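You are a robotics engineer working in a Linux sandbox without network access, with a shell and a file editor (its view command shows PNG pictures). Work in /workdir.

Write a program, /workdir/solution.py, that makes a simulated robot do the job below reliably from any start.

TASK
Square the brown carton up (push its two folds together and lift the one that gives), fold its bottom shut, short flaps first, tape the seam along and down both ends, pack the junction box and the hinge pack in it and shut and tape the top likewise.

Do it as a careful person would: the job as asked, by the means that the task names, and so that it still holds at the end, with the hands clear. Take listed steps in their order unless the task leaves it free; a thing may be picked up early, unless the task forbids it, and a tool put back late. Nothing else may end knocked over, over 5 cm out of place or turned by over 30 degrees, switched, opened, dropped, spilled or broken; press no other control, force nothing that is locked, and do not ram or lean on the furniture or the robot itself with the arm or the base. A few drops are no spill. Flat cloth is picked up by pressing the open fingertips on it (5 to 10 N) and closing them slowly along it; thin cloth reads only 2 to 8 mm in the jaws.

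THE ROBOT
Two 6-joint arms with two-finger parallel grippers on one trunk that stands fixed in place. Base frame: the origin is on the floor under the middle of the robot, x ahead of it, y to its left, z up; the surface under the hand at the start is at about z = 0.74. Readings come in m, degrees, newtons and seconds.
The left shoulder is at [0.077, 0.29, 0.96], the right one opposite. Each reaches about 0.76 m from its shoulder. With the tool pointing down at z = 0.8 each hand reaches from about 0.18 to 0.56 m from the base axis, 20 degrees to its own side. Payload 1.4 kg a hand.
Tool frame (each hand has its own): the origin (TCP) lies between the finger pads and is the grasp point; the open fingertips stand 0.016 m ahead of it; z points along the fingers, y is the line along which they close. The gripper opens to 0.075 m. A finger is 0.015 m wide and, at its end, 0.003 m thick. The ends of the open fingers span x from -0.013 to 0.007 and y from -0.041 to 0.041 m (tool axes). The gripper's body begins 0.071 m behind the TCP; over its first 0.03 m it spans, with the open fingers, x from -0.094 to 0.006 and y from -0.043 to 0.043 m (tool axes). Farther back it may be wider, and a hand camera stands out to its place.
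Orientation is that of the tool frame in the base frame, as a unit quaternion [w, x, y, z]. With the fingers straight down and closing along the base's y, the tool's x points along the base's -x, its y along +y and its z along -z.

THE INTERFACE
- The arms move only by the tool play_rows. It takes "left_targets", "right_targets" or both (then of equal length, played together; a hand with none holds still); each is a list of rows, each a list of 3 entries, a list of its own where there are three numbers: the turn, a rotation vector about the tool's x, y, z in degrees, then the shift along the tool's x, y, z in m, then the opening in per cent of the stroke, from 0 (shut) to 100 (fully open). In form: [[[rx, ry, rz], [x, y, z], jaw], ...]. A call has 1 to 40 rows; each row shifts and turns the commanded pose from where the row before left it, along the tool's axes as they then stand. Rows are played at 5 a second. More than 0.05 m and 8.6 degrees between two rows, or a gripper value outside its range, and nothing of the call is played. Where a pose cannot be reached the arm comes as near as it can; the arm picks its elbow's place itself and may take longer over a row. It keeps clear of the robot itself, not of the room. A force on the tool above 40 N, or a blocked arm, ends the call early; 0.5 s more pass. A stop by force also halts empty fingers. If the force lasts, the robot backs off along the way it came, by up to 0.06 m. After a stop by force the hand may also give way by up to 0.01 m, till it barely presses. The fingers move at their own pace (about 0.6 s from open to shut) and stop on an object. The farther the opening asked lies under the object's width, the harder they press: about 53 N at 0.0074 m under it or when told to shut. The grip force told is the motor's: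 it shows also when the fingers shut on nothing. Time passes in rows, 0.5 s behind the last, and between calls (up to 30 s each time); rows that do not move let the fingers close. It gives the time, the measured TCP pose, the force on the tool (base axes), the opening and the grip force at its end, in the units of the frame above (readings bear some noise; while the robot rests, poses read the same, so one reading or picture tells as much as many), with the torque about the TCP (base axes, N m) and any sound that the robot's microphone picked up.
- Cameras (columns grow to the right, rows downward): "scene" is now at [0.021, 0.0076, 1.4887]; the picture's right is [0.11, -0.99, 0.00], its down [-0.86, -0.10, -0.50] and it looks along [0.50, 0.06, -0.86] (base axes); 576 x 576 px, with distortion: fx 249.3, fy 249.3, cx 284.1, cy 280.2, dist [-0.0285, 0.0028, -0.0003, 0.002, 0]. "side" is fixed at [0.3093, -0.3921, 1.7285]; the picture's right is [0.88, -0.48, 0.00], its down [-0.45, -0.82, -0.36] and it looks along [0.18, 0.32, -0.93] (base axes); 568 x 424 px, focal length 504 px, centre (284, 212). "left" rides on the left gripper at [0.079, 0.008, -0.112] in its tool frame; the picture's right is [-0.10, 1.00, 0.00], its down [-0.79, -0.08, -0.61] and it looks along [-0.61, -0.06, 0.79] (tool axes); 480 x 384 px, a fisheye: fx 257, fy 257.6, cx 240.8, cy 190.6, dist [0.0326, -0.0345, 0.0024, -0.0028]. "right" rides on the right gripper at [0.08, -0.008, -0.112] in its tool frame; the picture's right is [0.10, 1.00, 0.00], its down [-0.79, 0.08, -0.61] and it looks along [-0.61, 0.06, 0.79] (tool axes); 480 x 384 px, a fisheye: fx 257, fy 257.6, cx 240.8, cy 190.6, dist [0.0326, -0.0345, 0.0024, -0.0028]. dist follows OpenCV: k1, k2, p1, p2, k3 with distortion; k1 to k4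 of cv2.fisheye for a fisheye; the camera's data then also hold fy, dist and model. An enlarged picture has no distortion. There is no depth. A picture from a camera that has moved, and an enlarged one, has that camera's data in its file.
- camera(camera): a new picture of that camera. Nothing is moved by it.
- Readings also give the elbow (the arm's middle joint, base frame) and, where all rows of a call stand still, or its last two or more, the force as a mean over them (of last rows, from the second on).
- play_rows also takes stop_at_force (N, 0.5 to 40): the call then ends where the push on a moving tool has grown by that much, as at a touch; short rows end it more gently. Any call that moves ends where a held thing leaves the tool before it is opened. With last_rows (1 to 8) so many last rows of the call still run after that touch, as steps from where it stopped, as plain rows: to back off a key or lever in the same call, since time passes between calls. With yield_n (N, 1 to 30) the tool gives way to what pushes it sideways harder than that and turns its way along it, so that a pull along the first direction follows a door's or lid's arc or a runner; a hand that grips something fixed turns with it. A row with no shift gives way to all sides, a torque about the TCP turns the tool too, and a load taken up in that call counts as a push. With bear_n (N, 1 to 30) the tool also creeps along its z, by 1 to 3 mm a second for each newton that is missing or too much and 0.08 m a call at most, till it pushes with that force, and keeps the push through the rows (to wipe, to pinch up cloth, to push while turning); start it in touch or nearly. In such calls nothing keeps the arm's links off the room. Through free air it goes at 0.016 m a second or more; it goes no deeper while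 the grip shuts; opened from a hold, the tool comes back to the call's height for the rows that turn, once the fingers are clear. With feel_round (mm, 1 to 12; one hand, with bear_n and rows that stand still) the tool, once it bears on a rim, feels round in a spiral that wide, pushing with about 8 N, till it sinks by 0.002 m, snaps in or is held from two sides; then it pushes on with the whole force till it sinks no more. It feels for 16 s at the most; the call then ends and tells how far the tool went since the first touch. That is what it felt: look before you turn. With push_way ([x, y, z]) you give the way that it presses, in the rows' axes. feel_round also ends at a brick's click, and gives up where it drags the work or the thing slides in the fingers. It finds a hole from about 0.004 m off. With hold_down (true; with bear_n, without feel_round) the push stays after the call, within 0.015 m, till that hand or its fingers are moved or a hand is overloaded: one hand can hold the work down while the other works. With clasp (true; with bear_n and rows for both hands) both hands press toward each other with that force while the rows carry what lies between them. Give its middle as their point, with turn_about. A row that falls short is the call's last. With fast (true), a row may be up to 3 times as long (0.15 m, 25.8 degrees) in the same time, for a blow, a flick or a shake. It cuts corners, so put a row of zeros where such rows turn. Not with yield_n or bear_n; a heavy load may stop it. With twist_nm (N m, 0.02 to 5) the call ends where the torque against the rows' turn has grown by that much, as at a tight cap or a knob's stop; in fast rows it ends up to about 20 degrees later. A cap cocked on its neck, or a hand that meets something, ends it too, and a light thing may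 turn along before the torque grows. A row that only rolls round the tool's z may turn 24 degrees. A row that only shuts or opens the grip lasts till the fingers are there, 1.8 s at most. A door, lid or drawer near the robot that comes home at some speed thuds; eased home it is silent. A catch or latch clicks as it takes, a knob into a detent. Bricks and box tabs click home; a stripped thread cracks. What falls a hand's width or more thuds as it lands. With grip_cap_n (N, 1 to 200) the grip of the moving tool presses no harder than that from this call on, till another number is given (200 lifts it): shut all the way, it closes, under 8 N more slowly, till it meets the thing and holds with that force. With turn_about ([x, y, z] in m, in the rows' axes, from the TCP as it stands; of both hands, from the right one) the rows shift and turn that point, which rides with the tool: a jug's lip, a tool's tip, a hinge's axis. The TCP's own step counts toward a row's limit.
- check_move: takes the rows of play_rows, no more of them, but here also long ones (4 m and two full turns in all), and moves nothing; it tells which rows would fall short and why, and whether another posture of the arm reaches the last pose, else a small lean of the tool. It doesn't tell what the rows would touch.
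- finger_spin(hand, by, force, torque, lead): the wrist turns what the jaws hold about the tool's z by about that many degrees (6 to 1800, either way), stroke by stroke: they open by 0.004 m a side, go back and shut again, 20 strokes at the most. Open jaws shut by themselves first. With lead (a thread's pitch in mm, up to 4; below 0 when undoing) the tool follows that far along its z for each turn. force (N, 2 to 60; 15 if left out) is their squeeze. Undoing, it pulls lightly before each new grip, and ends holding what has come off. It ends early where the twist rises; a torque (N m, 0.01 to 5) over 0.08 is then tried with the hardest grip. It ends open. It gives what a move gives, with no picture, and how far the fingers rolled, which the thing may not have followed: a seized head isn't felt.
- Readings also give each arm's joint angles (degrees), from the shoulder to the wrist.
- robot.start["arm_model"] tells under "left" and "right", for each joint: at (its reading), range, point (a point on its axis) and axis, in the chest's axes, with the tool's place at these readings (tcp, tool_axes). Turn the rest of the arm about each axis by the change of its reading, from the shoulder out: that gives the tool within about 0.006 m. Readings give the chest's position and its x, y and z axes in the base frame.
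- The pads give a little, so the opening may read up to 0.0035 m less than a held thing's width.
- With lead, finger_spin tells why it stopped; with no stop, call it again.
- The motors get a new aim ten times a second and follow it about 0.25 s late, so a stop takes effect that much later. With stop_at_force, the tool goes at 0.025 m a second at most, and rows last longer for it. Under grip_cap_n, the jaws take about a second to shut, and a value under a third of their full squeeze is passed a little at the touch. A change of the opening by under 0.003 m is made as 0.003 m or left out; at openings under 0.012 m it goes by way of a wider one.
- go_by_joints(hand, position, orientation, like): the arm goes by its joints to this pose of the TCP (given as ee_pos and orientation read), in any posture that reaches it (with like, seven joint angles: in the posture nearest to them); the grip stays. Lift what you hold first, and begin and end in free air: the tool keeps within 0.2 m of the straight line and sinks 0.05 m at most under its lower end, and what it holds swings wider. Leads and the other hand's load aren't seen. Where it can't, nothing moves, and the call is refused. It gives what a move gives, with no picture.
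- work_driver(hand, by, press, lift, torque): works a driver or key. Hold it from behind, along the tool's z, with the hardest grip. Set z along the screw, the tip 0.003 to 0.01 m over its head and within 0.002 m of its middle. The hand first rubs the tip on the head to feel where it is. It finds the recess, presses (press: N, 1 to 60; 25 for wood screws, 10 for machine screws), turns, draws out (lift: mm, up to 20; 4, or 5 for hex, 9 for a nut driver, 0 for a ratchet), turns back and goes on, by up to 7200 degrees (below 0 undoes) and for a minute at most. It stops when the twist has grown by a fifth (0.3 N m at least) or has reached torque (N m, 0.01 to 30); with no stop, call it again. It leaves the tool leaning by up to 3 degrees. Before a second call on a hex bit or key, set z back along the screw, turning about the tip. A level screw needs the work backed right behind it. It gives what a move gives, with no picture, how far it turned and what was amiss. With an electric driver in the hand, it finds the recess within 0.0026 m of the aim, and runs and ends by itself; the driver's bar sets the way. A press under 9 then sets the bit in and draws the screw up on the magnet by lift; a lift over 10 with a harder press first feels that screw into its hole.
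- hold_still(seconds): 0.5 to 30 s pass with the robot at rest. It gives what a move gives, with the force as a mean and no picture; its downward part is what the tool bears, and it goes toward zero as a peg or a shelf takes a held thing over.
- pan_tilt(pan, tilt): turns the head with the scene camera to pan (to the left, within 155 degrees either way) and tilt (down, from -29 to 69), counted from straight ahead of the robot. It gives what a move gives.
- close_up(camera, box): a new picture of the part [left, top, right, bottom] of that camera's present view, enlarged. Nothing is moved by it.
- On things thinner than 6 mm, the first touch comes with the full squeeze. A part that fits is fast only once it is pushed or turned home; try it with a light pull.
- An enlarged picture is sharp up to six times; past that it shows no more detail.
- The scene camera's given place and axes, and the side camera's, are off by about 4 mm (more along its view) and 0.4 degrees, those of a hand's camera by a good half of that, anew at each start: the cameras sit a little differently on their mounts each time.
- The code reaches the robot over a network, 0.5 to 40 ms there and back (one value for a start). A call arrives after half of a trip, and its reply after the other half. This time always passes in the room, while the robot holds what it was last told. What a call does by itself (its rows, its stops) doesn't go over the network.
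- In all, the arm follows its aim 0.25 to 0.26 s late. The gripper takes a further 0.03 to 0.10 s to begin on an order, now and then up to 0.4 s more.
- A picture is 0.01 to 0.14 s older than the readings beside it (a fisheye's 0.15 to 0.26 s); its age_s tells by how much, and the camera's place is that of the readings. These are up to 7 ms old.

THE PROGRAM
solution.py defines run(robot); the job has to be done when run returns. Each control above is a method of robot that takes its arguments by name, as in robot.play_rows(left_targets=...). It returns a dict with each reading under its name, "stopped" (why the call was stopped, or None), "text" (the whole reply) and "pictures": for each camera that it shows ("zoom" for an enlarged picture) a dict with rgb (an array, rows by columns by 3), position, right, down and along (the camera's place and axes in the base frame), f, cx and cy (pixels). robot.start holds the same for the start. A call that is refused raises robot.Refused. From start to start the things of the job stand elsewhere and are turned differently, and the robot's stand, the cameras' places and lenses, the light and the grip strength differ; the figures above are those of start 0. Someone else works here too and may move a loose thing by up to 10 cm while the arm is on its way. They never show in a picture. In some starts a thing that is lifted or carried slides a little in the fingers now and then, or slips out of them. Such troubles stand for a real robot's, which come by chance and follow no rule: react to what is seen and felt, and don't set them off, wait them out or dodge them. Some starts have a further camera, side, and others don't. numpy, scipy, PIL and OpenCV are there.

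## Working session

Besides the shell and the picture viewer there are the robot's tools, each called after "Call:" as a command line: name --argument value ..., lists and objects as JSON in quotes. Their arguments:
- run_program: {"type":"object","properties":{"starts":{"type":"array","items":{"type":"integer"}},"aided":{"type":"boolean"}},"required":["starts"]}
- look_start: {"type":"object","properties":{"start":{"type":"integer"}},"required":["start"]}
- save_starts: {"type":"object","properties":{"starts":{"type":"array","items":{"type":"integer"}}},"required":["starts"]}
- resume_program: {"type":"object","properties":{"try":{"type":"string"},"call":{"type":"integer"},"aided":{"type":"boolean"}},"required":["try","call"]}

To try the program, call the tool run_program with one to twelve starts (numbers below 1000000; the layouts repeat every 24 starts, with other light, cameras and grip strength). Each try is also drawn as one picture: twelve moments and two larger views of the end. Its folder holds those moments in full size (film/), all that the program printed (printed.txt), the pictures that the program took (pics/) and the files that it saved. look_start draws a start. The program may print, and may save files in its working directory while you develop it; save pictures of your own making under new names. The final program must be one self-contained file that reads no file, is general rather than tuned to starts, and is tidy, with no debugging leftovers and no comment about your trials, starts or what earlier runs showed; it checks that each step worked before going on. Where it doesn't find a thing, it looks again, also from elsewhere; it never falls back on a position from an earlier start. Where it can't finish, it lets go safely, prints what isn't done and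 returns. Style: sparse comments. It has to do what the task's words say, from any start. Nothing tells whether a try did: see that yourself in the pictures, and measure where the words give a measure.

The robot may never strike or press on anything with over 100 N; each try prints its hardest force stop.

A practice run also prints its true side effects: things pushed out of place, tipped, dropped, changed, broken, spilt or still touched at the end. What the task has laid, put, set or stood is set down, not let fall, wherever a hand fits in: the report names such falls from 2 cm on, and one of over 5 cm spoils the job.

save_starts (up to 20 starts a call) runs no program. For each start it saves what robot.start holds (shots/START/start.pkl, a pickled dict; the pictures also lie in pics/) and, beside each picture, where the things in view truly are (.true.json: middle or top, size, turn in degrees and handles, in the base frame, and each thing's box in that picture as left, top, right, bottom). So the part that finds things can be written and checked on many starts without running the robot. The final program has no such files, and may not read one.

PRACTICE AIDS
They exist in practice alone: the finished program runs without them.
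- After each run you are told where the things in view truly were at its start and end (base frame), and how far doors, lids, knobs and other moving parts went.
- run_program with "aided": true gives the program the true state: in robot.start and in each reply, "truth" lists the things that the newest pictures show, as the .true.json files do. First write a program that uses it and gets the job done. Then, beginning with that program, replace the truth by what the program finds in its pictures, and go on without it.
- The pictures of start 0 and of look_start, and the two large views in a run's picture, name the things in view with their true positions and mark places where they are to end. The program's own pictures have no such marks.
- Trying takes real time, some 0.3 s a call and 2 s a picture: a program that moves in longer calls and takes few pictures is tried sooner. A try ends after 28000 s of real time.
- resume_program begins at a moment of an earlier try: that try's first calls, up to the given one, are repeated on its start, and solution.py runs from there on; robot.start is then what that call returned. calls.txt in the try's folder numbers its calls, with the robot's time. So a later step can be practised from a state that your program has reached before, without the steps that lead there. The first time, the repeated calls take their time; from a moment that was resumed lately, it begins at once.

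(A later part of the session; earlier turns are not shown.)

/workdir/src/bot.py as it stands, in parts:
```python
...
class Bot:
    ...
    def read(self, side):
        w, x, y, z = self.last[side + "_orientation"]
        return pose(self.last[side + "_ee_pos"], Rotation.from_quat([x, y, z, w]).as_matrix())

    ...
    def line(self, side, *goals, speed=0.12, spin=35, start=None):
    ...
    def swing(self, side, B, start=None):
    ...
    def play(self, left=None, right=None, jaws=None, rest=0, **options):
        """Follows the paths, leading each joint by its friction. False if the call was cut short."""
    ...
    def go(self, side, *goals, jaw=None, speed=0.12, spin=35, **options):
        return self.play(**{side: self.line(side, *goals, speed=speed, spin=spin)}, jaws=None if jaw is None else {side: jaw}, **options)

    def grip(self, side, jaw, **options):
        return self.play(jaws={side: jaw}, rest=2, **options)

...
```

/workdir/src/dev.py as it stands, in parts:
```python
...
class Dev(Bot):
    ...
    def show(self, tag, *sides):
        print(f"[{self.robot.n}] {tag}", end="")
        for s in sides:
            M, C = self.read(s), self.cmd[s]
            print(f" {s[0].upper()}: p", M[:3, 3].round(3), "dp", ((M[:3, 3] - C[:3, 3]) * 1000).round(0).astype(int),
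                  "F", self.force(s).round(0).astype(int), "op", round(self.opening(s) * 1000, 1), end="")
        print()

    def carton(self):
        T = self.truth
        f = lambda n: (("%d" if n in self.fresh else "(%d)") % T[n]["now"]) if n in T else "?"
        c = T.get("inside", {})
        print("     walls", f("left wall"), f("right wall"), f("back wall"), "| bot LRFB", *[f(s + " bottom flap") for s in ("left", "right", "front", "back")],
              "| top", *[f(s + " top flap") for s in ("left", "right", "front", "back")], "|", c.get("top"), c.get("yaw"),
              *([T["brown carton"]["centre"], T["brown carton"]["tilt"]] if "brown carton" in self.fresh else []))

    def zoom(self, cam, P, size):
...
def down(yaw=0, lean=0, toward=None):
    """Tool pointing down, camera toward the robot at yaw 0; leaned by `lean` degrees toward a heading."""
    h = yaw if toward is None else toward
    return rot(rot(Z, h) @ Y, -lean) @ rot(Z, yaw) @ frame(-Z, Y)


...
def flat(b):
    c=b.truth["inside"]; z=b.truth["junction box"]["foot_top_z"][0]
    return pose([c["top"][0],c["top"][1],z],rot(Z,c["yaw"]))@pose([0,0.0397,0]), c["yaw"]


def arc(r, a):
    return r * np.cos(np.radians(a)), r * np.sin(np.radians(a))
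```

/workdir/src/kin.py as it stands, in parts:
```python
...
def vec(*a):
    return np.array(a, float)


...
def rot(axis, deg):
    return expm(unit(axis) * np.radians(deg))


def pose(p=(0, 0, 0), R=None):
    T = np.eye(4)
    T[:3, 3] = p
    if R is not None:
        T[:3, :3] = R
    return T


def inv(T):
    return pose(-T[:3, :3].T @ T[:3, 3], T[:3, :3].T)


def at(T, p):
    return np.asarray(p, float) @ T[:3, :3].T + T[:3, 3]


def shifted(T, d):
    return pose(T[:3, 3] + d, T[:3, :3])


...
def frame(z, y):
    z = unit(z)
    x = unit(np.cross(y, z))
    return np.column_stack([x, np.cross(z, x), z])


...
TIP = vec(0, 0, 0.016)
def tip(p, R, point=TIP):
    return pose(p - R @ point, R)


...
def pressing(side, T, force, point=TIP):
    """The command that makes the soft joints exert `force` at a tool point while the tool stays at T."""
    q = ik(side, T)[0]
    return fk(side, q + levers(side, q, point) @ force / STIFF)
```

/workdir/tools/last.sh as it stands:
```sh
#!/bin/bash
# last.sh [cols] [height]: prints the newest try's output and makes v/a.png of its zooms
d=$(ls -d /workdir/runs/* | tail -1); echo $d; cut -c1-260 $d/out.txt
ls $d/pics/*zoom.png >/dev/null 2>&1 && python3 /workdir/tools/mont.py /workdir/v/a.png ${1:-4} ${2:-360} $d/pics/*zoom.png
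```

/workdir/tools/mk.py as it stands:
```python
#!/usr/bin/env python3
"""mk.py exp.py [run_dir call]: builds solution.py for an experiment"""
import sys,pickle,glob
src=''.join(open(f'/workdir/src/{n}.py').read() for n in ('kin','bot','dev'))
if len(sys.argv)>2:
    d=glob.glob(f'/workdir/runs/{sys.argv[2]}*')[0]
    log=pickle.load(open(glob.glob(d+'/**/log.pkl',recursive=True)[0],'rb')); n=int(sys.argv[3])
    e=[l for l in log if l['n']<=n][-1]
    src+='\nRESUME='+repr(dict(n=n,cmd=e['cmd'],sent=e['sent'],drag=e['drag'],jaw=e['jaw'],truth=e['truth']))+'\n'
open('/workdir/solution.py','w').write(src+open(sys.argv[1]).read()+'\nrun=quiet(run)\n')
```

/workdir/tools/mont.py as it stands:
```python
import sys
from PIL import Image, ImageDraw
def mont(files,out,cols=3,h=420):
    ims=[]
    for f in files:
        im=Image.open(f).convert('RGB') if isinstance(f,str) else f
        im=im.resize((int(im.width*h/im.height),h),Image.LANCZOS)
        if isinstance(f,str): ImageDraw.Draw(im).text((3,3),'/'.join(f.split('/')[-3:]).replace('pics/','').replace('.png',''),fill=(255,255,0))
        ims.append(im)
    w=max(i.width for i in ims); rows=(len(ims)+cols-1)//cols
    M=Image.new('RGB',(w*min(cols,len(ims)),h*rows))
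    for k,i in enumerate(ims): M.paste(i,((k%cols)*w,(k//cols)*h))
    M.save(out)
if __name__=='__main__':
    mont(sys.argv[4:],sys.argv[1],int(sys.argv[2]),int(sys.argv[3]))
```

Call:
run_program --starts '[10]' --aided true

```text
start 10: the program ran to its end; ended at 37 s after 21 calls; force stops 1, the hardest at 40 N; side effects: carton back is still touched; picture: runs/022_start10/film.png
truly, at the start (base frame, m): brown carton middle [0.485, -0.015, 0.75], turned -84.0 degrees; junction box middle [0.399, 0.188, 0.769], turned -84.0 degrees; brown carton inside top [0.446, -0.019, 0.822], turned -84.0 degrees; hinge pack middle [0.544, 0.283, 0.765], turned 23.0 degrees; brown carton right bottom flap middle [0.425, -0.192, 0.753], turned to -0.0 degrees (shut 90.0, open 0.0); red tape gun middle [0.555, -0.399, 0.777], turned 6.0 degrees; brown carton back bottom flap middle [0.418, -0.162, 0.759], turned to 0.0 degrees (shut 90.0, open 0.0); brown carton back wall middle [0.499, -0.154, 0.759], turned to 178.0 degrees (shut 90.0, open 0.0)
truly, at the end (base frame, m): brown carton middle [0.485, -0.011, 0.75], turned -78.0 degrees; junction box middle [0.399, 0.188, 0.769], turned -84.0 degrees; brown carton inside top [0.446, -0.02, 0.822], turned -78.0 degrees; hinge pack middle [0.544, 0.283, 0.765], turned 23.0 degrees; brown carton back wall middle [0.515, -0.148, 0.759], turned to 178.0 degrees (shut 90.0, open 0.0); brown carton back bottom flap middle [0.441, -0.164, 0.778], turned to -32.6 degrees (shut 90.0, open 0.0); brown carton front bottom flap middle [0.405, -0.029, 0.75], turned to 0.0 degrees (shut 90.0, open 0.0); brown carton right bottom flap middle [0.445, -0.194, 0.753], turned to -0.1 degrees (shut 90.0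, open 0.0); brown carton left wall middle [0.478, 0.018, 0.756], turned to 2.0 degrees (shut 90.0, open 0.0); brown carton left bottom flap middle [0.403, 0.002, 0.756], turned to 0.0 degrees (shut 90.0, open 0.0); brown carton back top flap middle [0.594, -0.13, 0.759], turned to 0.0 degrees (shut 90.0, open 0.0); brown carton front top flap middle [0.564, 0.006, 0.75], turned to 0.0 degrees (shut 90.0, open 0.0); brown carton left top flap middle [0.554, 0.035, 0.756], turned to 0.0 degrees (shut 90.0, open 0.0); red tape gun middle [0.555, -0.399, 0.777], turned 6.0 degrees; leaflet middle [0.829, -0.04, 0.881], turned -84.0 degrees
truly, parts that move: brown carton right bottom flap turns from 90 (shut) to 0 (open) degrees: -0 at the start, -0.1 to -0 on the way, -0.1 at the end; brown carton back bottom flap turns from 90 (shut) to 0 (open) degrees: 0 at the start, -63.4 to 0.5 on the way, -32.6 at the end; brown carton back wall turns from 90 (shut) to 0 (open) degrees: 178 at the start, 178 to 178 on the way, 178 at the end; brown carton left wall turns from 90 (shut) to 0 (open) degrees: 2 at the start, 2 to 2 on the way, 2 at the end; brown carton front bottom flap turns from 90 (shut) to 0 (open) degrees: 0 at the start, 0 to 0 on the way, 0 at the end; brown carton left bottom flap turns from 90 (shut) to 0 (open) degrees: 0 at the start, 0 to 0 on the way, 0 at the end; brown carton front top flap turns from 90 (shut) to 0 (open) degrees: 0 at the start, 0 to 0 on the way, 0 at the end; brown carton back top flap turns from 90 (shut) to 0 (open) degrees: 0 at the start, 0 to 0 on the way, 0 at the end
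```

```bash
cd /workdir && tools/last.sh 4 360
```

```text
/workdir/runs/022_start10
!! stopped stopped in row 8 (right hand): the force on the tool passed its limit at 40 N (the readings are from after the stop); the commanded pose is now the measured one
[2] table L: p [ 0.49  -0.086  0.778] dp [0 0 0] F [-1  0  1] op 0.0 R: p [ 0.349 -0.183  0.758] dp [0 0 0] F [ 0 -2 -1] op 0.0
z0 -0.004694653688954669
[4] touch L: p [ 0.46  -0.093  0.768] dp [ 103 -100  117] F [-1  1 22] op 0.0 R: p [ 0.381 -0.178  0.757] dp [-17  -3  -7] F [-6 -1  3] op 0.0
     walls 2 ? 178 | bot LRFB 0 0 0 0 | top 0 ? 0 0 | [0.447, -0.02, 0.822] -84.0 [0.486, -0.016, 0.75] 0
[5] a5 R: p [ 0.382 -0.177  0.763] dp [-40 -17 -32] F [-3  1 -3] op 0.0
     walls 2 ? 178 | bot LRFB 0 0 0 -3 | top 0 ? 0 0 | [0.447, -0.02, 0.822] -84.0 [0.486, -0.016, 0.75] 0
[6] a10 R: p [ 0.385 -0.177  0.769] dp [-46 -20 -39] F [-7 -2 -5] op 0.0
     walls 2 ? 178 | bot LRFB 0 0 0 -8 | top 0 ? 0 0 | [0.447, -0.02, 0.822] -83.0 [0.487, -0.015, 0.75] 0
[7] a15 R: p [ 0.386 -0.178  0.775] dp [-48 -22 -43] F [-6 -2 -6] op 0.0
     walls 2 ? 178 | bot LRFB 0 0 0 -13 | top 0 ? 0 0 | [0.448, -0.02, 0.822] -83.0 [0.487, -0.015, 0.75] 0
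[8] a20 R: p [ 0.388 -0.177  0.78 ] dp [-51 -22 -48] F [-7 -1 -6] op 0.0
     walls 2 ? 178 | bot LRFB 0 0 0 -17 | top 0 ? 0 0 | [0.448, -0.02, 0.822] -83.0 [0.487, -0.015, 0.75] 0
[9] a30 R: p [ 0.393 -0.177  0.791] dp [-48 -22 -44] F [-7 -2 -6] op 0.0
     walls 2 ? 178 | bot LRFB 0 0 0 -26 | top 0 ? 0 0 | [0.448, -0.02, 0.822] -83.0 [0.488, -0.015, 0.75] 0
[10] a40 R: p [ 0.398 -0.177  0.798] dp [-43 -19 -39] F [-6 -1 -5] op 0.0
     walls 2 ? 178 | bot LRFB 0 0 0 -33 | top 0 ? 0 0 | [0.448, -0.02, 0.822] -83.0 [0.488, -0.015, 0.75] 0
[11] a50 R: p [ 0.402 -0.177  0.804] dp [-42 -18 -37] F [-6 -1 -4] op 0.0
     walls 2 ? 178 | bot LRFB 0 0 0 -38 | top 0 ? 0 0 | [0.449, -0.02, 0.822] -83.0 [0.488, -0.015, 0.75] 0
[12] a60 R: p [ 0.406 -0.177  0.809] dp [-42 -16 -34] F [-9 -2  0] op 0.0
     walls 2 ? 178 | bot LRFB 0 0 0 -44 | top 0 ? 0 0 | [0.449, -0.02, 0.822] -83.0 [0.488, -0.015, 0.75] 0
[13] a70 R: p [ 0.424 -0.174  0.822] dp [-32 -13 -23] F [-9 -3  2] op 0.0
     walls 2 ? 178 | bot LRFB 0 0 0 -62 | top 0 ? 0 0 | [0.449, -0.02, 0.822] -83.0 [0.488, -0.015, 0.75] 0
[14] a80 R: p [ 0.428 -0.175  0.822] dp [-37 -14 -24] F [-12  -3   4] op 0.0
     walls 2 ? 178 | bot LRFB 0 0 0 -63 | top 0 ? 0 0 | [0.448, -0.02, 0.822] -81.0 [0.487, -0.014, 0.75] 0
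[15] a90 R: p [ 0.435 -0.175  0.821] dp [-41 -15 -25] F [-12  -3   4] op 0.0
     walls 2 ? 178 | bot LRFB 0 0 0 -63 | top 0 ? 0 0 | [0.446, -0.02, 0.822] -78.0 [0.485, -0.011, 0.75] 0
     walls 2 ? 178 | bot LRFB 0 0 0 -32 | top 0 ? 0 0 | [0.446, -0.02, 0.822] -78.0 [0.485, -0.011, 0.75] 0
     walls 2 ? 178 | bot LRFB 0 0 0 -32 | top 0 ? 0 0 | [0.446, -0.02, 0.822] -78.0 [0.485, -0.011, 0.75] 0
```

View /workdir/v/a.png

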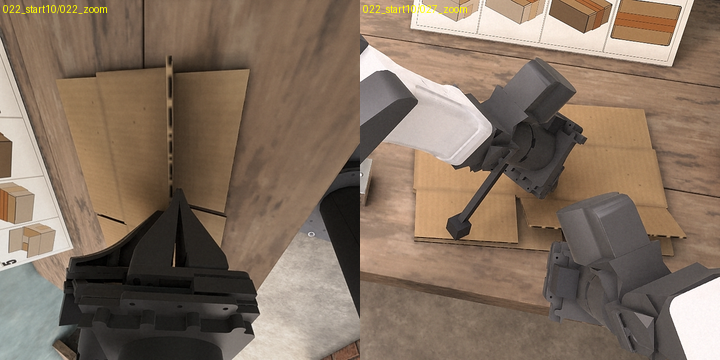

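```bash
cd /workdir && cat > exp/e11.py <<'EOF'

def run(robot):
    b=Dev(robot)
    C,yaw=flat(b); U,V=C[:3,0],C[:3,1]
    P=lambda u,v,h,R: tip(at(C,[u,v,h]),R)
    RL=down(yaw+90+25,55,yaw+25); RR=down(yaw+90,30,yaw+180)
    A=b.read("left")
    b.go("left",A,shifted(A,Z*0.06))
    b.play(left=b.swing("left",P(0.0,-0.095,0.05,RL)),right=b.line("right",P(0.27,-0.15,0.08,RR),P(0.265,-0.035,0.05,RR)))
    b.play(left=b.line("left",P(0.0,-0.09,0.005,RL),P(0.065,-0.088,0.0,RL),speed=0.05),right=b.line("right",P(0.265,-0.035,-0.005,RR),speed=0.04),rest=2); b.show("table","left","right"); b.carton()
    b.zoom("left",at(b.read("left"),TIP),0.15)
    A=b.read("left")
    b.go("left",pressing("left",A,-Z*16),rest=2)
    b.go("right",P(0.225,-0.035,-0.002,RR),speed=0.04,rest=2); b.show("touch","left","right"); b.carton()
    p0=at(inv(C)@b.read("right"),TIP); print(p0)
    for a,Ft,Fr in ((3,1,6),(6,2,6),(10,2,7),(15,3,7),(20,3,7),(30,3,7),(40,3,6),(50,3,5),(60,3,4)):
        c,s=arc(1,a)
        T=P(p0[0]-0.14*(1-c),p0[1],p0[2]+0.14*s,RR)
        F=Ft*(-s*U+c*Z)+Fr*(-c*U-s*Z)
        b.play(right=b.line("right",pressing("right",T,F),speed=0.05),left=b.line("left",pressing("left",A,-Z*16-U*(U@F)*0.5)),rest=3); b.show(f"a{a}","left","right"); b.carton()
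    b.zoom("left",at(b.read("left"),TIP),0.2)
    b.zoom("scene",at(C,[0.07,0,0]),0.5)
    b.go("right",P(0.27,-0.035,0.1,RR),rest=3); b.carton()
    b.zoom("scene",at(C,[0.07,0,0]),0.5)
EOF
python3 tools/mk.py exp/e11.py 022 21; tail -3 runs/022*/calls.txt | cut -c1-200
```

```text
19 37.5 s play_rows
20 37.5 s camera
21 37.5 s close_up
```

Call:
resume_program --try "022_start10" --call 21 --aided true

```text
start 10: the program ran to its end; ended at 68 s after 22 calls; force stops 1, the hardest at 40 N; side effects: carton left bottom is still touched; picture: runs/023_start10/film.png
truly, at the start (base frame, m): brown carton middle [0.485, -0.015, 0.75], turned -84.0 degrees; junction box middle [0.399, 0.188, 0.769], turned -84.0 degrees; brown carton inside top [0.446, -0.019, 0.822], turned -84.0 degrees; hinge pack middle [0.544, 0.283, 0.765], turned 23.0 degrees; brown carton right bottom flap middle [0.425, -0.192, 0.753], turned to -0.0 degrees (shut 90.0, open 0.0); red tape gun middle [0.555, -0.399, 0.777], turned 6.0 degrees; brown carton back bottom flap middle [0.418, -0.162, 0.759], turned to 0.0 degrees (shut 90.0, open 0.0); brown carton back wall middle [0.499, -0.154, 0.759], turned to 178.0 degrees (shut 90.0, open 0.0)
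truly, at the end (base frame, m): brown carton middle [0.487, -0.015, 0.75], turned -71.0 degrees; junction box middle [0.399, 0.188, 0.769], turned -84.0 degrees; brown carton inside top [0.449, -0.027, 0.822], turned -71.0 degrees; hinge pack middle [0.544, 0.283, 0.765], turned 23.0 degrees; brown carton front bottom flap middle [0.41, -0.041, 0.75], turned to -0.0 degrees (shut 90.0, open 0.0); brown carton left bottom flap middle [0.404, -0.011, 0.756], turned to 0.5 degrees (shut 90.0, open 0.0); brown carton back bottom flap middle [0.461, -0.171, 0.778], turned to -32.8 degrees (shut 90.0, open 0.0); brown carton left wall middle [0.477, 0.014, 0.756], turned to 2.0 degrees (shut 90.0, open 0.0); brown carton right bottom flap middle [0.469, -0.2, 0.753], turned to 1.0 degrees (shut 90.0, open 0.0); red tape gun middle [0.555, -0.399, 0.777], turned 6.0 degrees; brown carton back wall middle [0.532, -0.147, 0.759], turned to 178.0 degrees (shut 90.0, open 0.0); brown carton right wall middle [0.542, -0.176, 0.753], turned to 2.0 degrees (shut 90.0, open 0.0); brown carton front top flap middle [0.564, 0.012, 0.75], turned to 0.5 degrees (shut 90.0, open 0.0); brown carton left top flap middle [0.55, 0.039, 0.757], turned to -0.1 degrees (shut 90.0, open 0.0); brown carton back top flap middle [0.609, -0.12, 0.759], turned to -0.0 degrees (shut 90.0, open 0.0); leaflet middle [0.829, -0.04, 0.881], turned -84.0 degrees
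truly, parts that move: brown carton right bottom flap turns from 90 (shut) to 0 (open) degrees: -0 at the start, -0.1 to 8.1 on the way, 1 at the end; brown carton back bottom flap turns from 90 (shut) to 0 (open) degrees: 0 at the start, -63.4 to 0.5 on the way, -32.8 at the end; brown carton back wall turns from 90 (shut) to 0 (open) degrees: 178 at the start, 178 to 178 on the way, 178 at the end; brown carton left wall turns from 90 (shut) to 0 (open) degrees: 2 at the start, 2 to 2 on the way, 2 at the end; brown carton front bottom flap turns from 90 (shut) to 0 (open) degrees: 0 at the start, -1.3 to 0 on the way, -0 at the end; brown carton left bottom flap turns from 90 (shut) to 0 (open) degrees: 0 at the start, 0 to 1.7 on the way, 0.5 at the end; brown carton front top flap turns from 90 (shut) to 0 (open) degrees: 0 at the start, 0 to 0.5 on the way, 0.5 at the end; brown carton back top flap turns from 90 (shut) to 0 (open) degrees: 0 at the start, 0 to 0 on the way, -0 at the end
```

```bash
cd /workdir && tools/last.sh 4 360
```

```text
/workdir/runs/023_start10
[24] table L: p [ 0.41  -0.084  0.771] dp [ 6 -1 14] F [-2  4  4] op 0.0 R: p [ 0.507 -0.283  0.767] dp [ 0  3 11] F [-1 -1  5] op 0.0
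     walls 2 ? 178 | bot LRFB 0 0 0 -30 | top 0 ? 0 0 | [0.453, -0.041, 0.822] -71.0 [0.491, -0.029, 0.75] 0
[28] touch L: p [ 0.406 -0.077  0.764] dp [ 69 -68 105] F [-3  3 19] op 0.0 R: p [ 0.506 -0.278  0.766] dp [  7 -31   7] F [ 6 -9  5] op 0.0
     walls 2 2 178 | bot LRFB 0 0 0 -30 | top 0 ? 0 0 | [0.453, -0.041, 0.822] -71.0 [0.491, -0.028, 0.75] 0
[ 0.2582 -0.034   0.004 ]
[29] a3 L: p [ 0.405 -0.08   0.767] dp [ 63 -57  99] F [-1  4 14] op 0.0 R: p [ 0.506 -0.28   0.769] dp [ 10 -32 -15] F [-5 -4 -1] op 0.0
     walls 2 2 178 | bot LRFB 0 1 0 -30 | top 0 ? 0 0 | [0.453, -0.041, 0.822] -71.0 [0.491, -0.028, 0.75] 0
[30] a6 L: p [ 0.405 -0.08   0.767] dp [ 63 -57  99] F [-1  5 14] op 0.0 R: p [ 0.507 -0.28   0.773] dp [ 10 -34 -21] F [-4 -5 -5] op 0.0
     walls 2 2 178 | bot LRFB 0 6 0 -30 | top 0 ? 0 0 | [0.453, -0.041, 0.822] -71.0 [0.491, -0.028, 0.75] 0
[31] a10 L: p [ 0.405 -0.08   0.767] dp [ 62 -55  97] F [-2  6 14] op 0.0 R: p [ 0.507 -0.279  0.775] dp [ 13 -39 -28] F [ 1 -6 -6] op 0.0
     walls 2 2 178 | bot LRFB 1 7 0 -30 | top 0 ? 0 0 | [0.454, -0.041, 0.822] -71.0 [0.491, -0.028, 0.751] 0
[32] a15 L: p [ 0.405 -0.08   0.767] dp [ 62 -54  97] F [-3  6 15] op 0.0 R: p [ 0.508 -0.278  0.776] dp [ 14 -43 -41] F [ 5 -8 -8] op 0.0
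     walls 2 2 178 | bot LRFB 1 7 -1 -30 | top 0 ? 0 0 | [0.454, -0.04, 0.823] -71.0 [0.491, -0.028, 0.751] 0
[33] a20 L: p [ 0.406 -0.081  0.768] dp [ 63 -55  98] F [-2  7 15] op 0.0 R: p [ 0.509 -0.277  0.778] dp [ 16 -45 -48] F [ 4 -8 -9] op 0.0
     walls 2 2 178 | bot LRFB 1 7 -1 -30 | top 0 ? 0 0 | [0.454, -0.039, 0.823] -71.0 [0.491, -0.027, 0.751] 1
[34] a30 L: p [ 0.408 -0.082  0.775] dp [ 65 -57 104] F [-4  8 17] op 0.0 R: p [ 0.513 -0.273  0.797] dp [ 21 -48 -46] F [10 -9 -9] op 0.0
     walls 2 2 178 | bot LRFB 1 8 -1 -30 | top 0 ? 0 0 | [0.454, -0.033, 0.829] -70.0 [0.492, -0.024, 0.757] 4
[35] a40 L: p [ 0.403 -0.078  0.764] dp [ 61 -54  95] F [-1  3 15] op 0.0 R: p [ 0.485 -0.217  0.85 ] dp [-6  0 -9] F [ 4 -1 -1] op 0.0
     walls 2 2 178 | bot LRFB 0 1 0 -32 | top 0 ? 0 0 | [0.449, -0.027, 0.822] -71.0 [0.487, -0.015, 0.75] 0
[36] a50 L: p [ 0.403 -0.077  0.764] dp [ 62 -56  97] F [-1  2 16] op 0.0 R: p [ 0.485 -0.208  0.863] dp [ -4  -2 -11] F [ 3  0 -1] op 0.0
     walls 2 2 178 | bot LRFB 0 1 0 -32 | top 0 ? 0 0 | [0.449, -0.027, 0.822] -71.0 [0.487, -0.015, 0.75] 0
[37] a60 L: p [ 0.402 -0.076  0.762] dp [ 61 -57  96] F [ 0  1 16] op 0.0 R: p [ 0.486 -0.191  0.876] dp [ -1   0 -11] F [6 0 0] op 0.0
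     walls 2 2 178 | bot LRFB 0 1 0 -32 | top 0 ? 0 0 | [0.449, -0.027, 0.822] -71.0 [0.487, -0.015, 0.75] 0
!! limit right -4.9 [ -7.  68. -59.  91. -28. -22.]
     walls 2 2 178 | bot LRFB 0 1 0 -32 | top 0 ? 0 0 | [0.449, -0.027, 0.822] -71.0 [0.487, -0.015, 0.75] 0
```

View /workdir/v/a.png

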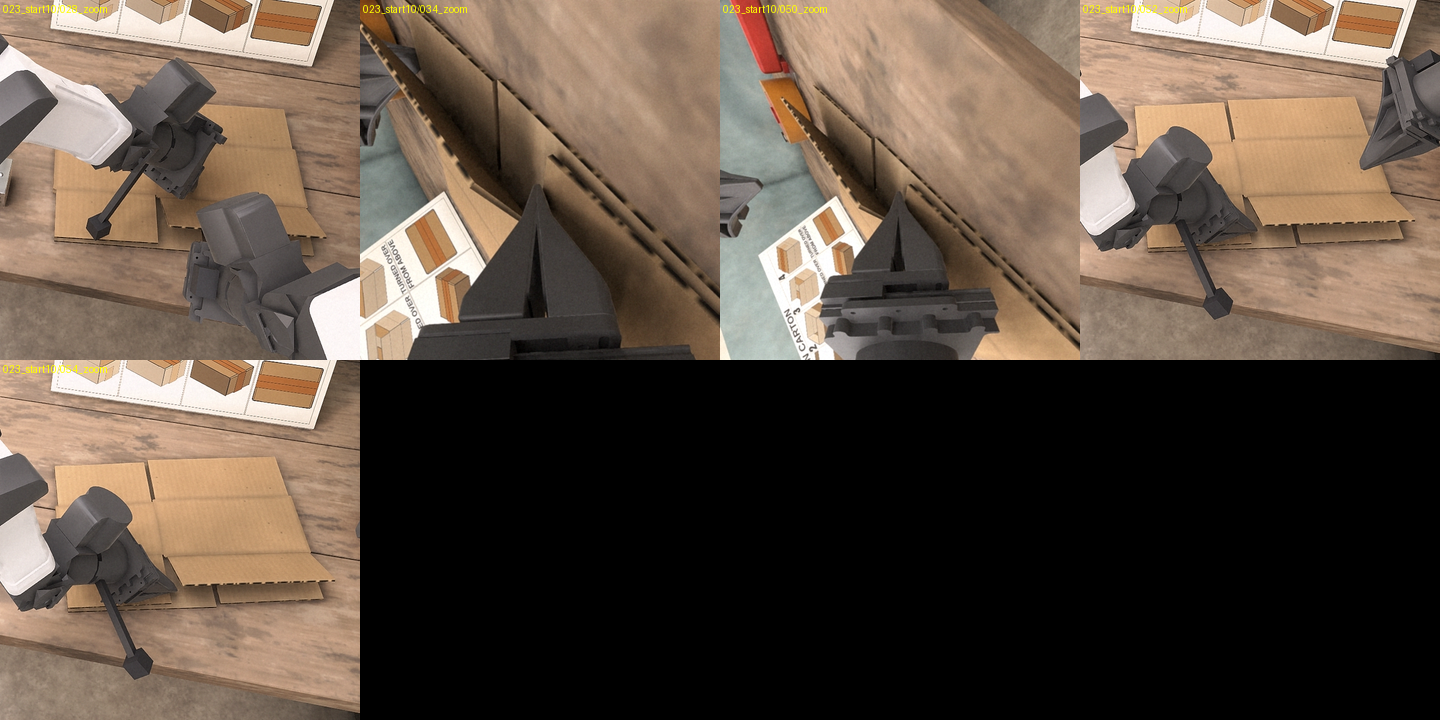

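```bash
cd /workdir && cat > exp/e11.py <<'EOF'

def run(robot):
    b=Dev(robot)
    C,yaw=flat(b); U,V=C[:3,0],C[:3,1]
    P=lambda u,v,h,R: tip(at(C,[u,v,h]),R)
    RL=down(yaw+90,40,yaw); RR=down(yaw+180,35,yaw+90)
    A=b.read("left")
    b.go("right",P(0.135,-0.135,0.025,RR),P(0.135,-0.065,0.022,RR),P(0.135,-0.065,0.004,RR),speed=0.04,rest=2); b.show("in","right"); b.carton()
    B=b.read("right"); print(at(inv(C)@B,TIP))
    b.go("right",pressing("right",B,-Z*16+V*2),rest=2,speed=0.05);b.show("pin","right"); b.carton()
    b.zoom("right",at(b.read("right"),TIP),0.15)
    b.go("left",A,shifted(A,Z*0.06))
    b.play(left=b.swing("left",P(-0.125,-0.025,0.05,RL)))
    b.go("left",P(-0.125,-0.025,0,RL),P(-0.085,-0.025,0.0,RL),speed=0.04,rest=2); b.show("touch","left","right"); b.carton()
    p0=at(inv(C)@b.read("left"),TIP); print(p0)
    for a,Ft,Fr in ((3,1,5),(6,1,5),(10,1,5),(15,2,5),(20,2,5),(30,2,5),(40,2,5),(50,2,4),(60,2,4)):
        c,s=arc(1,a)
        T=P(p0[0]+0.2*(1-c),p0[1],p0[2]+0.2*s,RL)
        F=Ft*(s*U+c*Z)+Fr*(c*U-s*Z)
        b.go("left",pressing("left",T,F),speed=0.05,rest=3); b.show(f"a{a}","left","right"); b.carton()
    b.zoom("right",at(b.read("right"),TIP),0.3)
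    b.zoom("scene",at(C,[0.07,0,0]),0.5)
    b.go("left",P(-0.14,-0.025,0.15,RL),rest=3); b.carton()
    b.zoom("scene",at(C,[0.07,0,0]),0.5)
EOF
python3 tools/mk.py exp/e11.py 022 21; cat > tools/last.sh <<'EOF'
#!/bin/bash
# last.sh [cols] [height] [n]: prints the newest try's output and makes v/a.png of its last n zooms
d=$(ls -d /workdir/runs/* | tail -1); echo $d; cut -c1-260 $d/out.txt
ls $d/pics/*zoom.png >/dev/null 2>&1 && python3 /workdir/tools/mont.py /workdir/v/a.png ${1:-4} ${2:-360} $(ls $d/pics/*zoom.png | tail -${3:-${1:-4}})
EOF
```

```text
(no output)
```

Call:
resume_program --try "022_start10" --call 21 --aided true

```text
start 10: the program ran to its end; ended at 71 s after 22 calls; force stops 0; side effects: carton right bottom is still touched; carton back bottom is still touched; picture: runs/024_start10/film.png
truly, at the start (base frame, m): brown carton middle [0.485, -0.015, 0.75], turned -84.0 degrees; junction box middle [0.399, 0.188, 0.769], turned -84.0 degrees; brown carton inside top [0.446, -0.019, 0.822], turned -84.0 degrees; hinge pack middle [0.544, 0.283, 0.765], turned 23.0 degrees; brown carton right bottom flap middle [0.425, -0.192, 0.753], turned to -0.0 degrees (shut 90.0, open 0.0); red tape gun middle [0.555, -0.399, 0.777], turned 6.0 degrees; brown carton back bottom flap middle [0.418, -0.162, 0.759], turned to 0.0 degrees (shut 90.0, open 0.0); brown carton back wall middle [0.499, -0.154, 0.759], turned to 178.0 degrees (shut 90.0, open 0.0)
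truly, at the end (base frame, m): brown carton middle [0.488, -0.013, 0.761], turned -78.0 degrees; junction box middle [0.399, 0.187, 0.769], turned -84.0 degrees; brown carton inside top [0.451, -0.028, 0.832], turned -78.0 degrees; hinge pack middle [0.544, 0.283, 0.765], turned 23.0 degrees; brown carton back bottom flap middle [0.445, -0.168, 0.788], turned to -40.8 degrees (shut 90.0, open 0.0); brown carton right bottom flap middle [0.446, -0.195, 0.75], turned to -0.0 degrees (shut 90.0, open 0.0); brown carton back wall middle [0.516, -0.151, 0.765], turned to 173.8 degrees (shut 90.0, open 0.0); brown carton right wall middle [0.522, -0.179, 0.75], turned to 6.2 degrees (shut 90.0, open 0.0); brown carton front bottom flap middle [0.408, -0.029, 0.761], turned to 0.0 degrees (shut 90.0, open 0.0); brown carton left bottom flap middle [0.406, 0.0, 0.776], turned to 0.0 degrees (shut 90.0, open 0.0); brown carton back top flap middle [0.596, -0.134, 0.765], turned to 0.0 degrees (shut 90.0, open 0.0); brown carton left wall middle [0.482, 0.016, 0.776], turned to 6.2 degrees (shut 90.0, open 0.0); brown carton left top flap middle [0.558, 0.031, 0.776], turned to 0.0 degrees (shut 90.0, open 0.0); brown carton front top flap middle [0.568, 0.003, 0.761], turned to 0.0 degrees (shut 90.0, open 0.0); red tape gun middle [0.555, -0.399, 0.777], turned 6.0 degrees; leaflet middle [0.829, -0.04, 0.881], turned -84.0 degrees
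truly, parts that move: brown carton right bottom flap turns from 90 (shut) to 0 (open) degrees: -0 at the start, -0.1 to -0 on the way, -0 at the end; brown carton back bottom flap turns from 90 (shut) to 0 (open) degrees: 0 at the start, -44.2 to 0 on the way, -40.8 at the end; brown carton back wall turns from 90 (shut) to 0 (open) degrees: 178 at the start, 168.9 to 178 on the way, 173.8 at the end; brown carton front bottom flap turns from 90 (shut) to 0 (open) degrees: 0 at the start, 0 to 0 on the way, 0 at the end; brown carton right wall turns from 90 (shut) to 0 (open) degrees: 2 at the start, 2 to 11.1 on the way, 6.2 at the end; brown carton left wall turns from 90 (shut) to 0 (open) degrees: 2 at the start, 2 to 11.1 on the way, 6.2 at the end; brown carton left bottom flap turns from 90 (shut) to 0 (open) degrees: 0 at the start, 0 to 0 on the way, 0 at the end; brown carton back top flap turns from 90 (shut) to 0 (open) degrees: 0 at the start, 0 to 0 on the way, 0 at the end
```

```bash
cd /workdir && tools/last.sh 4 360
```

```text
/workdir/runs/024_start10
[22] in R: p [ 0.427 -0.164  0.759] dp [-13  -5  -6] F [-8 -2 10] op 0.0
     walls 2 2 178 | bot LRFB 0 0 0 -44 | top 0 ? 0 0 | [0.446, -0.02, 0.822] -78.0 [0.485, -0.011, 0.75] 0
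[ 0.1373 -0.0797 -0.0022]
[23] pin R: p [ 0.423 -0.165  0.756] dp [56 17 44] F [ 0 -1 16] op 0.0
     walls 2 2 178 | bot LRFB 0 0 0 -43 | top 0 ? 0 0 | [0.447, -0.021, 0.824] -78.0 [0.485, -0.011, 0.752] 1
[28] touch L: p [0.444 0.088 0.764] dp [ 3 11  4] F [-4  6  5] op 0.0 R: p [ 0.423 -0.165  0.755] dp [56 17 43] F [-1 -1 17] op 0.0
     walls 2 2 178 | bot LRFB 0 0 0 -42 | top 0 ? 0 0 | [0.448, -0.023, 0.825] -78.0 [0.486, -0.012, 0.754] 2
[-0.0959 -0.0195  0.0037]
[29] a3 L: p [0.444 0.088 0.77 ] dp [ -5  19 -20] F [-1  3 -3] op 0.0 R: p [ 0.423 -0.165  0.755] dp [56 17 43] F [-2 -1 18] op 0.0
     walls 3 3 176 | bot LRFB 0 0 0 -42 | top 0 ? 0 0 | [0.448, -0.024, 0.827] -78.0 [0.486, -0.012, 0.755] 3
[30] a6 L: p [0.444 0.087 0.779] dp [ -5  19 -21] F [ 0  3 -3] op 0.0 R: p [ 0.423 -0.165  0.755] dp [56 17 43] F [-2 -1 18] op 0.0
     walls 5 5 174 | bot LRFB 0 0 0 -41 | top 0 ? 0 0 | [0.449, -0.028, 0.831] -78.0 [0.486, -0.012, 0.76] 6
[31] a10 L: p [0.445 0.086 0.793] dp [ -4  18 -19] F [ 0  4 -3] op 0.0 R: p [ 0.423 -0.165  0.755] dp [56 17 43] F [-2 -1 17] op 0.0
     walls 9 9 170 | bot LRFB 0 0 0 -39 | top 0 ? 0 0 | [0.45, -0.033, 0.838] -78.0 [0.487, -0.013, 0.767] 10
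[32] a15 L: p [0.444 0.084 0.799] dp [ -6  23 -32] F [ 0  4 -8] op 0.0 R: p [ 0.423 -0.165  0.755] dp [56 17 43] F [-3 -3 19] op 0.0
     walls 11 11 168 | bot LRFB 0 0 0 -39 | top 0 ? 0 0 | [0.451, -0.035, 0.84] -78.0 [0.487, -0.014, 0.769] 11
[33] a20 L: p [0.449 0.06  0.843] dp [-1  3 -3] F [ 0  2 -3] op 0.0 R: p [ 0.423 -0.166  0.755] dp [56 17 43] F [-2 -1 16] op 0.0
     walls 6 6 173 | bot LRFB 0 0 0 -40 | top 0 ? 0 0 | [0.451, -0.029, 0.833] -78.0 [0.488, -0.013, 0.761] 6
[34] a30 L: p [0.452 0.047 0.868] dp [ 0  2 -5] F [ 1  0 -2] op 0.0 R: p [ 0.423 -0.166  0.755] dp [56 17 43] F [-3 -1 16] op 0.0
     walls 6 6 173 | bot LRFB 0 0 0 -40 | top 0 ? 0 0 | [0.451, -0.029, 0.832] -78.0 [0.488, -0.013, 0.761] 6
[35] a40 L: p [0.452 0.029 0.892] dp [-2  2 -5] F [ 0  0 -2] op 0.0 R: p [ 0.423 -0.166  0.755] dp [56 17 43] F [-2 -1 16] op 0.0
     walls 6 6 173 | bot LRFB 0 0 0 -40 | top 0 ? 0 0 | [0.451, -0.029, 0.832] -78.0 [0.488, -0.013, 0.761] 6
[36] a50 L: p [0.456 0.008 0.918] dp [-2  1  1] F [-5  2 -1] op 0.0 R: p [ 0.423 -0.166  0.755] dp [56 17 43] F [-2 -1 17] op 0.0
     walls 6 6 173 | bot LRFB 0 0 0 -40 | top 0 ? 0 0 | [0.451, -0.029, 0.832] -78.0 [0.488, -0.013, 0.761] 6
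[37] a60 L: p [ 0.461 -0.017  0.935] dp [-2  2  3] F [-5  2 -1] op 0.0 R: p [ 0.423 -0.166  0.755] dp [56 17 43] F [-2 -1 17] op 0.0
     walls 6 6 173 | bot LRFB 0 0 0 -40 | top 0 ? 0 0 | [0.451, -0.029, 0.832] -78.0 [0.488, -0.013, 0.761] 6
     walls 6 6 173 | bot LRFB 0 0 0 -40 | top 0 ? 0 0 | [0.451, -0.028, 0.832] -78.0 [0.488, -0.013, 0.761] 6
```

View /workdir/v/a.png

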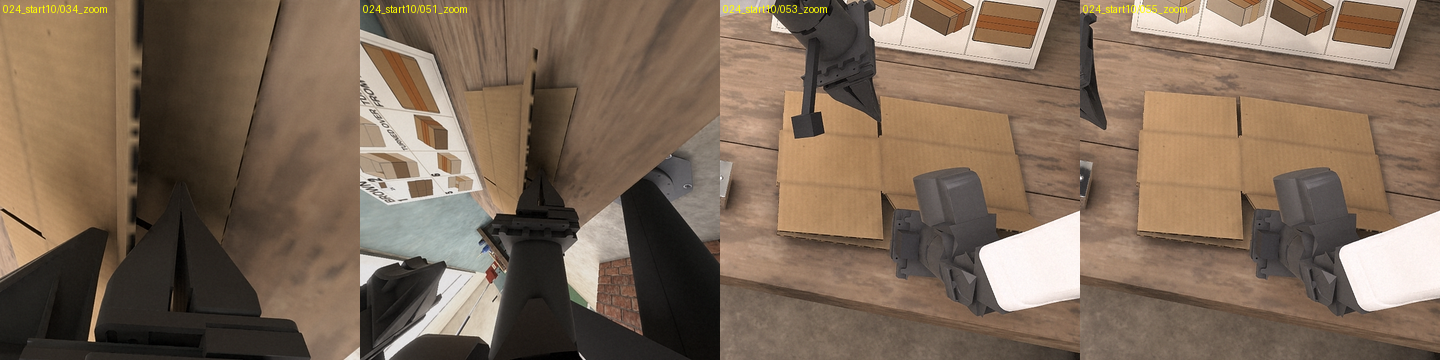

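```bash
cd /workdir && cat >> src/dev.py <<'EOF'


def gunframe(b):
    g = b.truth["red tape gun"]
    return pose(g["handles"][0], rot(Z, g["yaw"]))
EOF
cat > exp/e12.py <<'EOF'

def run(robot):
    b=Dev(robot)
    G=gunframe(b); yaw=b.truth["red tape gun"]["yaw"]; print(b.truth["red tape gun"])
    R=down(yaw,10,yaw); p=at(G,[-0.005,0,0])
    b.play(left=b.swing("left",pose([0.3,0.3,0.95],down(0))),right=b.swing("right",pose(p+Z*0.1,R)))
    b.zoom("right",at(G,[0.13,0,0]),0.3)
    b.go("right",pose(p,R),speed=0.06); b.show("at","right")
    b.grip("right",0,grip_cap_n=5); b.show("grip","right")
    R0=down(yaw)
    for h in (0.05,0.1,0.15,0.2,0.27):
        b.go("right",pose(p+Z*h-X*h*0.15,R0),speed=0.06); b.show(f"h{h}","right"); print(b.truth["red tape gun"],"red tape gun" in b.fresh)
    b.grip("right",0,grip_cap_n=200); b.show("grip","right"); print(b.last["right_finger_force"])
    b.zoom("right",at(b.read("right"),[0,0,0.15]),0.35)
    b.zoom("scene",at(b.read("right"),[0,0,0.1]),0.4)
    T=pose([0.40,-0.25,0.98],down(0,50,70)@rot(Z,0))
    T[:3,:3]=rot(Z,70)@frame(vec(*arc(1,40))[[0,0,1]]*[1,0,-1],Z)
    b.go("right",T); b.show("over","right"); print(b.truth["red tape gun"])
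    b.zoom("right",at(b.read("right"),[0,0,0.15]),0.35)
    b.zoom("scene",at(b.read("right"),[0,0,0.15]),0.3)
    b.zoom("side",at(b.read("right"),[0,0,0.15]),0.3)
EOF
python3 tools/mk.py exp/e12.py
```

```text
(no output)
```

Call:
run_program --starts '[10]' --aided true

```text
start 10: the program ran to its end; ended at 21 s after 21 calls; force stops 0; side effects: tape gun is still touched; picture: runs/025_start10/film.png
truly, at the start (base frame, m): brown carton middle [0.485, -0.015, 0.75], turned -84.0 degrees; junction box middle [0.399, 0.188, 0.769], turned -84.0 degrees; brown carton inside top [0.446, -0.019, 0.822], turned -84.0 degrees; hinge pack middle [0.544, 0.283, 0.765], turned 23.0 degrees; brown carton right bottom flap middle [0.425, -0.192, 0.753], turned to -0.0 degrees (shut 90.0, open 0.0); red tape gun middle [0.555, -0.399, 0.777], turned 6.0 degrees; brown carton back bottom flap middle [0.418, -0.162, 0.759], turned to 0.0 degrees (shut 90.0, open 0.0); brown carton back wall middle [0.499, -0.154, 0.759], turned to 178.0 degrees (shut 90.0, open 0.0)
truly, at the end (base frame, m): brown carton middle [0.571, 0.09, 0.75], turned -121.0 degrees; junction box middle [0.399, 0.215, 0.769], turned -77.0 degrees; brown carton inside top [0.537, 0.111, 0.822], turned -121.0 degrees; hinge pack middle [0.544, 0.283, 0.765], turned 23.0 degrees; red tape gun middle [0.393, -0.162, 0.895], turned 90.0 degrees; brown carton right wall middle [0.482, -0.055, 0.753], turned to 2.0 degrees (shut 90.0, open 0.0); brown carton right top flap middle [0.549, -0.095, 0.753], turned to -0.0 degrees (shut 90.0, open 0.0); brown carton left bottom flap middle [0.52, 0.156, 0.756], turned to 0.0 degrees (shut 90.0, open 0.0); brown carton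 back wall middle [0.498, -0.029, 0.759], turned to 178.0 degrees (shut 90.0, open 0.0); brown carton front bottom flap middle [0.501, 0.132, 0.75], turned to 0.0 degrees (shut 90.0, open 0.0); brown carton back top flap middle [0.568, -0.072, 0.759], turned to 0.0 degrees (shut 90.0, open 0.0); brown carton back bottom flap middle [0.429, 0.013, 0.759], turned to 0.1 degrees (shut 90.0, open 0.0); brown carton left wall middle [0.586, 0.116, 0.756], turned to 2.0 degrees (shut 90.0, open 0.0)
truly, parts that move: brown carton right bottom flap turns from 90 (shut) to 0 (open) degrees: -0 at the start, -0 to -0 on the way, -0 at the end; brown carton back bottom flap turns from 90 (shut) to 0 (open) degrees: 0 at the start, 0 to 0.1 on the way, 0.1 at the end; brown carton back wall turns from 90 (shut) to 0 (open) degrees: 178 at the start, 178 to 178 on the way, 178 at the end; brown carton back top flap turns from 90 (shut) to 0 (open) degrees: 0 at the start, 0 to 0 on the way, 0 at the end; brown carton left bottom flap turns from 90 (shut) to 0 (open) degrees: 0 at the start, 0 to 0 on the way, 0 at the end; brown carton left wall turns from 90 (shut) to 0 (open) degrees: 2 at the start, 2 to 2 on the way, 2 at the end; brown carton front bottom flap turns from 90 (shut) to 0 (open) degrees: 0 at the start, 0 to 0 on the way, 0 at the end; brown carton left top flap turns from 90 (shut) to 0 (open) degrees: 0 at the start, 0 to 0 on the way, 0 at the end
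```

```bash
cd /workdir && tools/last.sh 3 450 6
```

```text
/workdir/runs/025_start10
{'name': 'red tape gun', 'centre': [0.555, -0.399, 0.777], 'size': [0.307, 0.125, 0.058], 'yaw': 6.0, 'tilt': 0, 'foot_top_z': [0.748, 0.806], 'handles': [[0.464, -0.426, 0.777]]}
[4] at R: p [ 0.458 -0.425  0.777] dp [-1  1  0] F [0 0 1] op 74.9
[5] grip R: p [ 0.46  -0.424  0.775] dp [ 1  2 -2] F [0 0 2] op 22.1
[6] h0.05 R: p [ 0.456 -0.428  0.824] dp [ 4 -1 -3] F [-5  0 -2] op 22.4
{'name': 'red tape gun', 'centre': [0.55, -0.404, 0.803], 'size': [0.307, 0.125, 0.058], 'yaw': 5.0, 'tilt': 12, 'foot_top_z': [0.74, 0.866], 'handles': [[0.46, -0.43, 0.823]]} True
[7] h0.1 R: p [ 0.445 -0.428  0.866] dp [  1  -2 -11] F [ 1  1 -4] op 22.4
{'name': 'red tape gun', 'centre': [0.536, -0.405, 0.826], 'size': [0.307, 0.125, 0.058], 'yaw': 5.0, 'tilt': 22, 'foot_top_z': [0.739, 0.912], 'handles': [[0.451, -0.429, 0.861]]} True
[8] h0.15 R: p [ 0.44  -0.428  0.916] dp [  3  -2 -11] F [ 1  0 -4] op 22.4
{'name': 'red tape gun', 'centre': [0.521, -0.406, 0.853], 'size': [0.307, 0.125, 0.058], 'yaw': 4.0, 'tilt': 35, 'foot_top_z': [0.737, 0.969], 'handles': [[0.447, -0.429, 0.908]]} True
[9] h0.2 R: p [ 0.437 -0.43   0.964] dp [  8  -4 -13] F [ 0  1 -3] op 22.1
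{'name': 'red tape gun', 'centre': [0.501, -0.411, 0.878], 'size': [0.307, 0.125, 0.058], 'yaw': 3.0, 'tilt': 51, 'foot_top_z': [0.737, 1.019], 'handles': [[0.444, -0.432, 0.952]]} True
!! limit right -18.6 [-17.  42. -59. 107.  -0. -23.]
[10] h0.27 R: p [ 0.488 -0.45   1.039] dp [ 70 -24  -8] F [-4  1 -7] op 22.1
{'name': 'red tape gun', 'centre': [0.497, -0.451, 0.921], 'size': [0.307, 0.125, 0.058], 'yaw': -60.0, 'tilt': 86, 'foot_top_z': [0.759, 1.084], 'handles': [[0.491, -0.455, 1.016]]} True
!! limit right -18.6 [-17.  42. -59. 107.  -0. -23.]
[11] grip R: p [ 0.488 -0.45   1.04 ] dp [ 70 -23  -8] F [ 0  0 -4] op 21.8
49.1
[16] over R: p [ 0.39  -0.256  0.965] dp [-10  -6 -15] F [ 1 -3 -2] op 21.8
{'name': 'red tape gun', 'centre': [0.391, -0.162, 0.895], 'size': [0.307, 0.125, 0.058], 'yaw': 90.0, 'tilt': 100, 'foot_top_z': [0.741, 1.05], 'handles': [[0.387, -0.242, 0.947]]}
```

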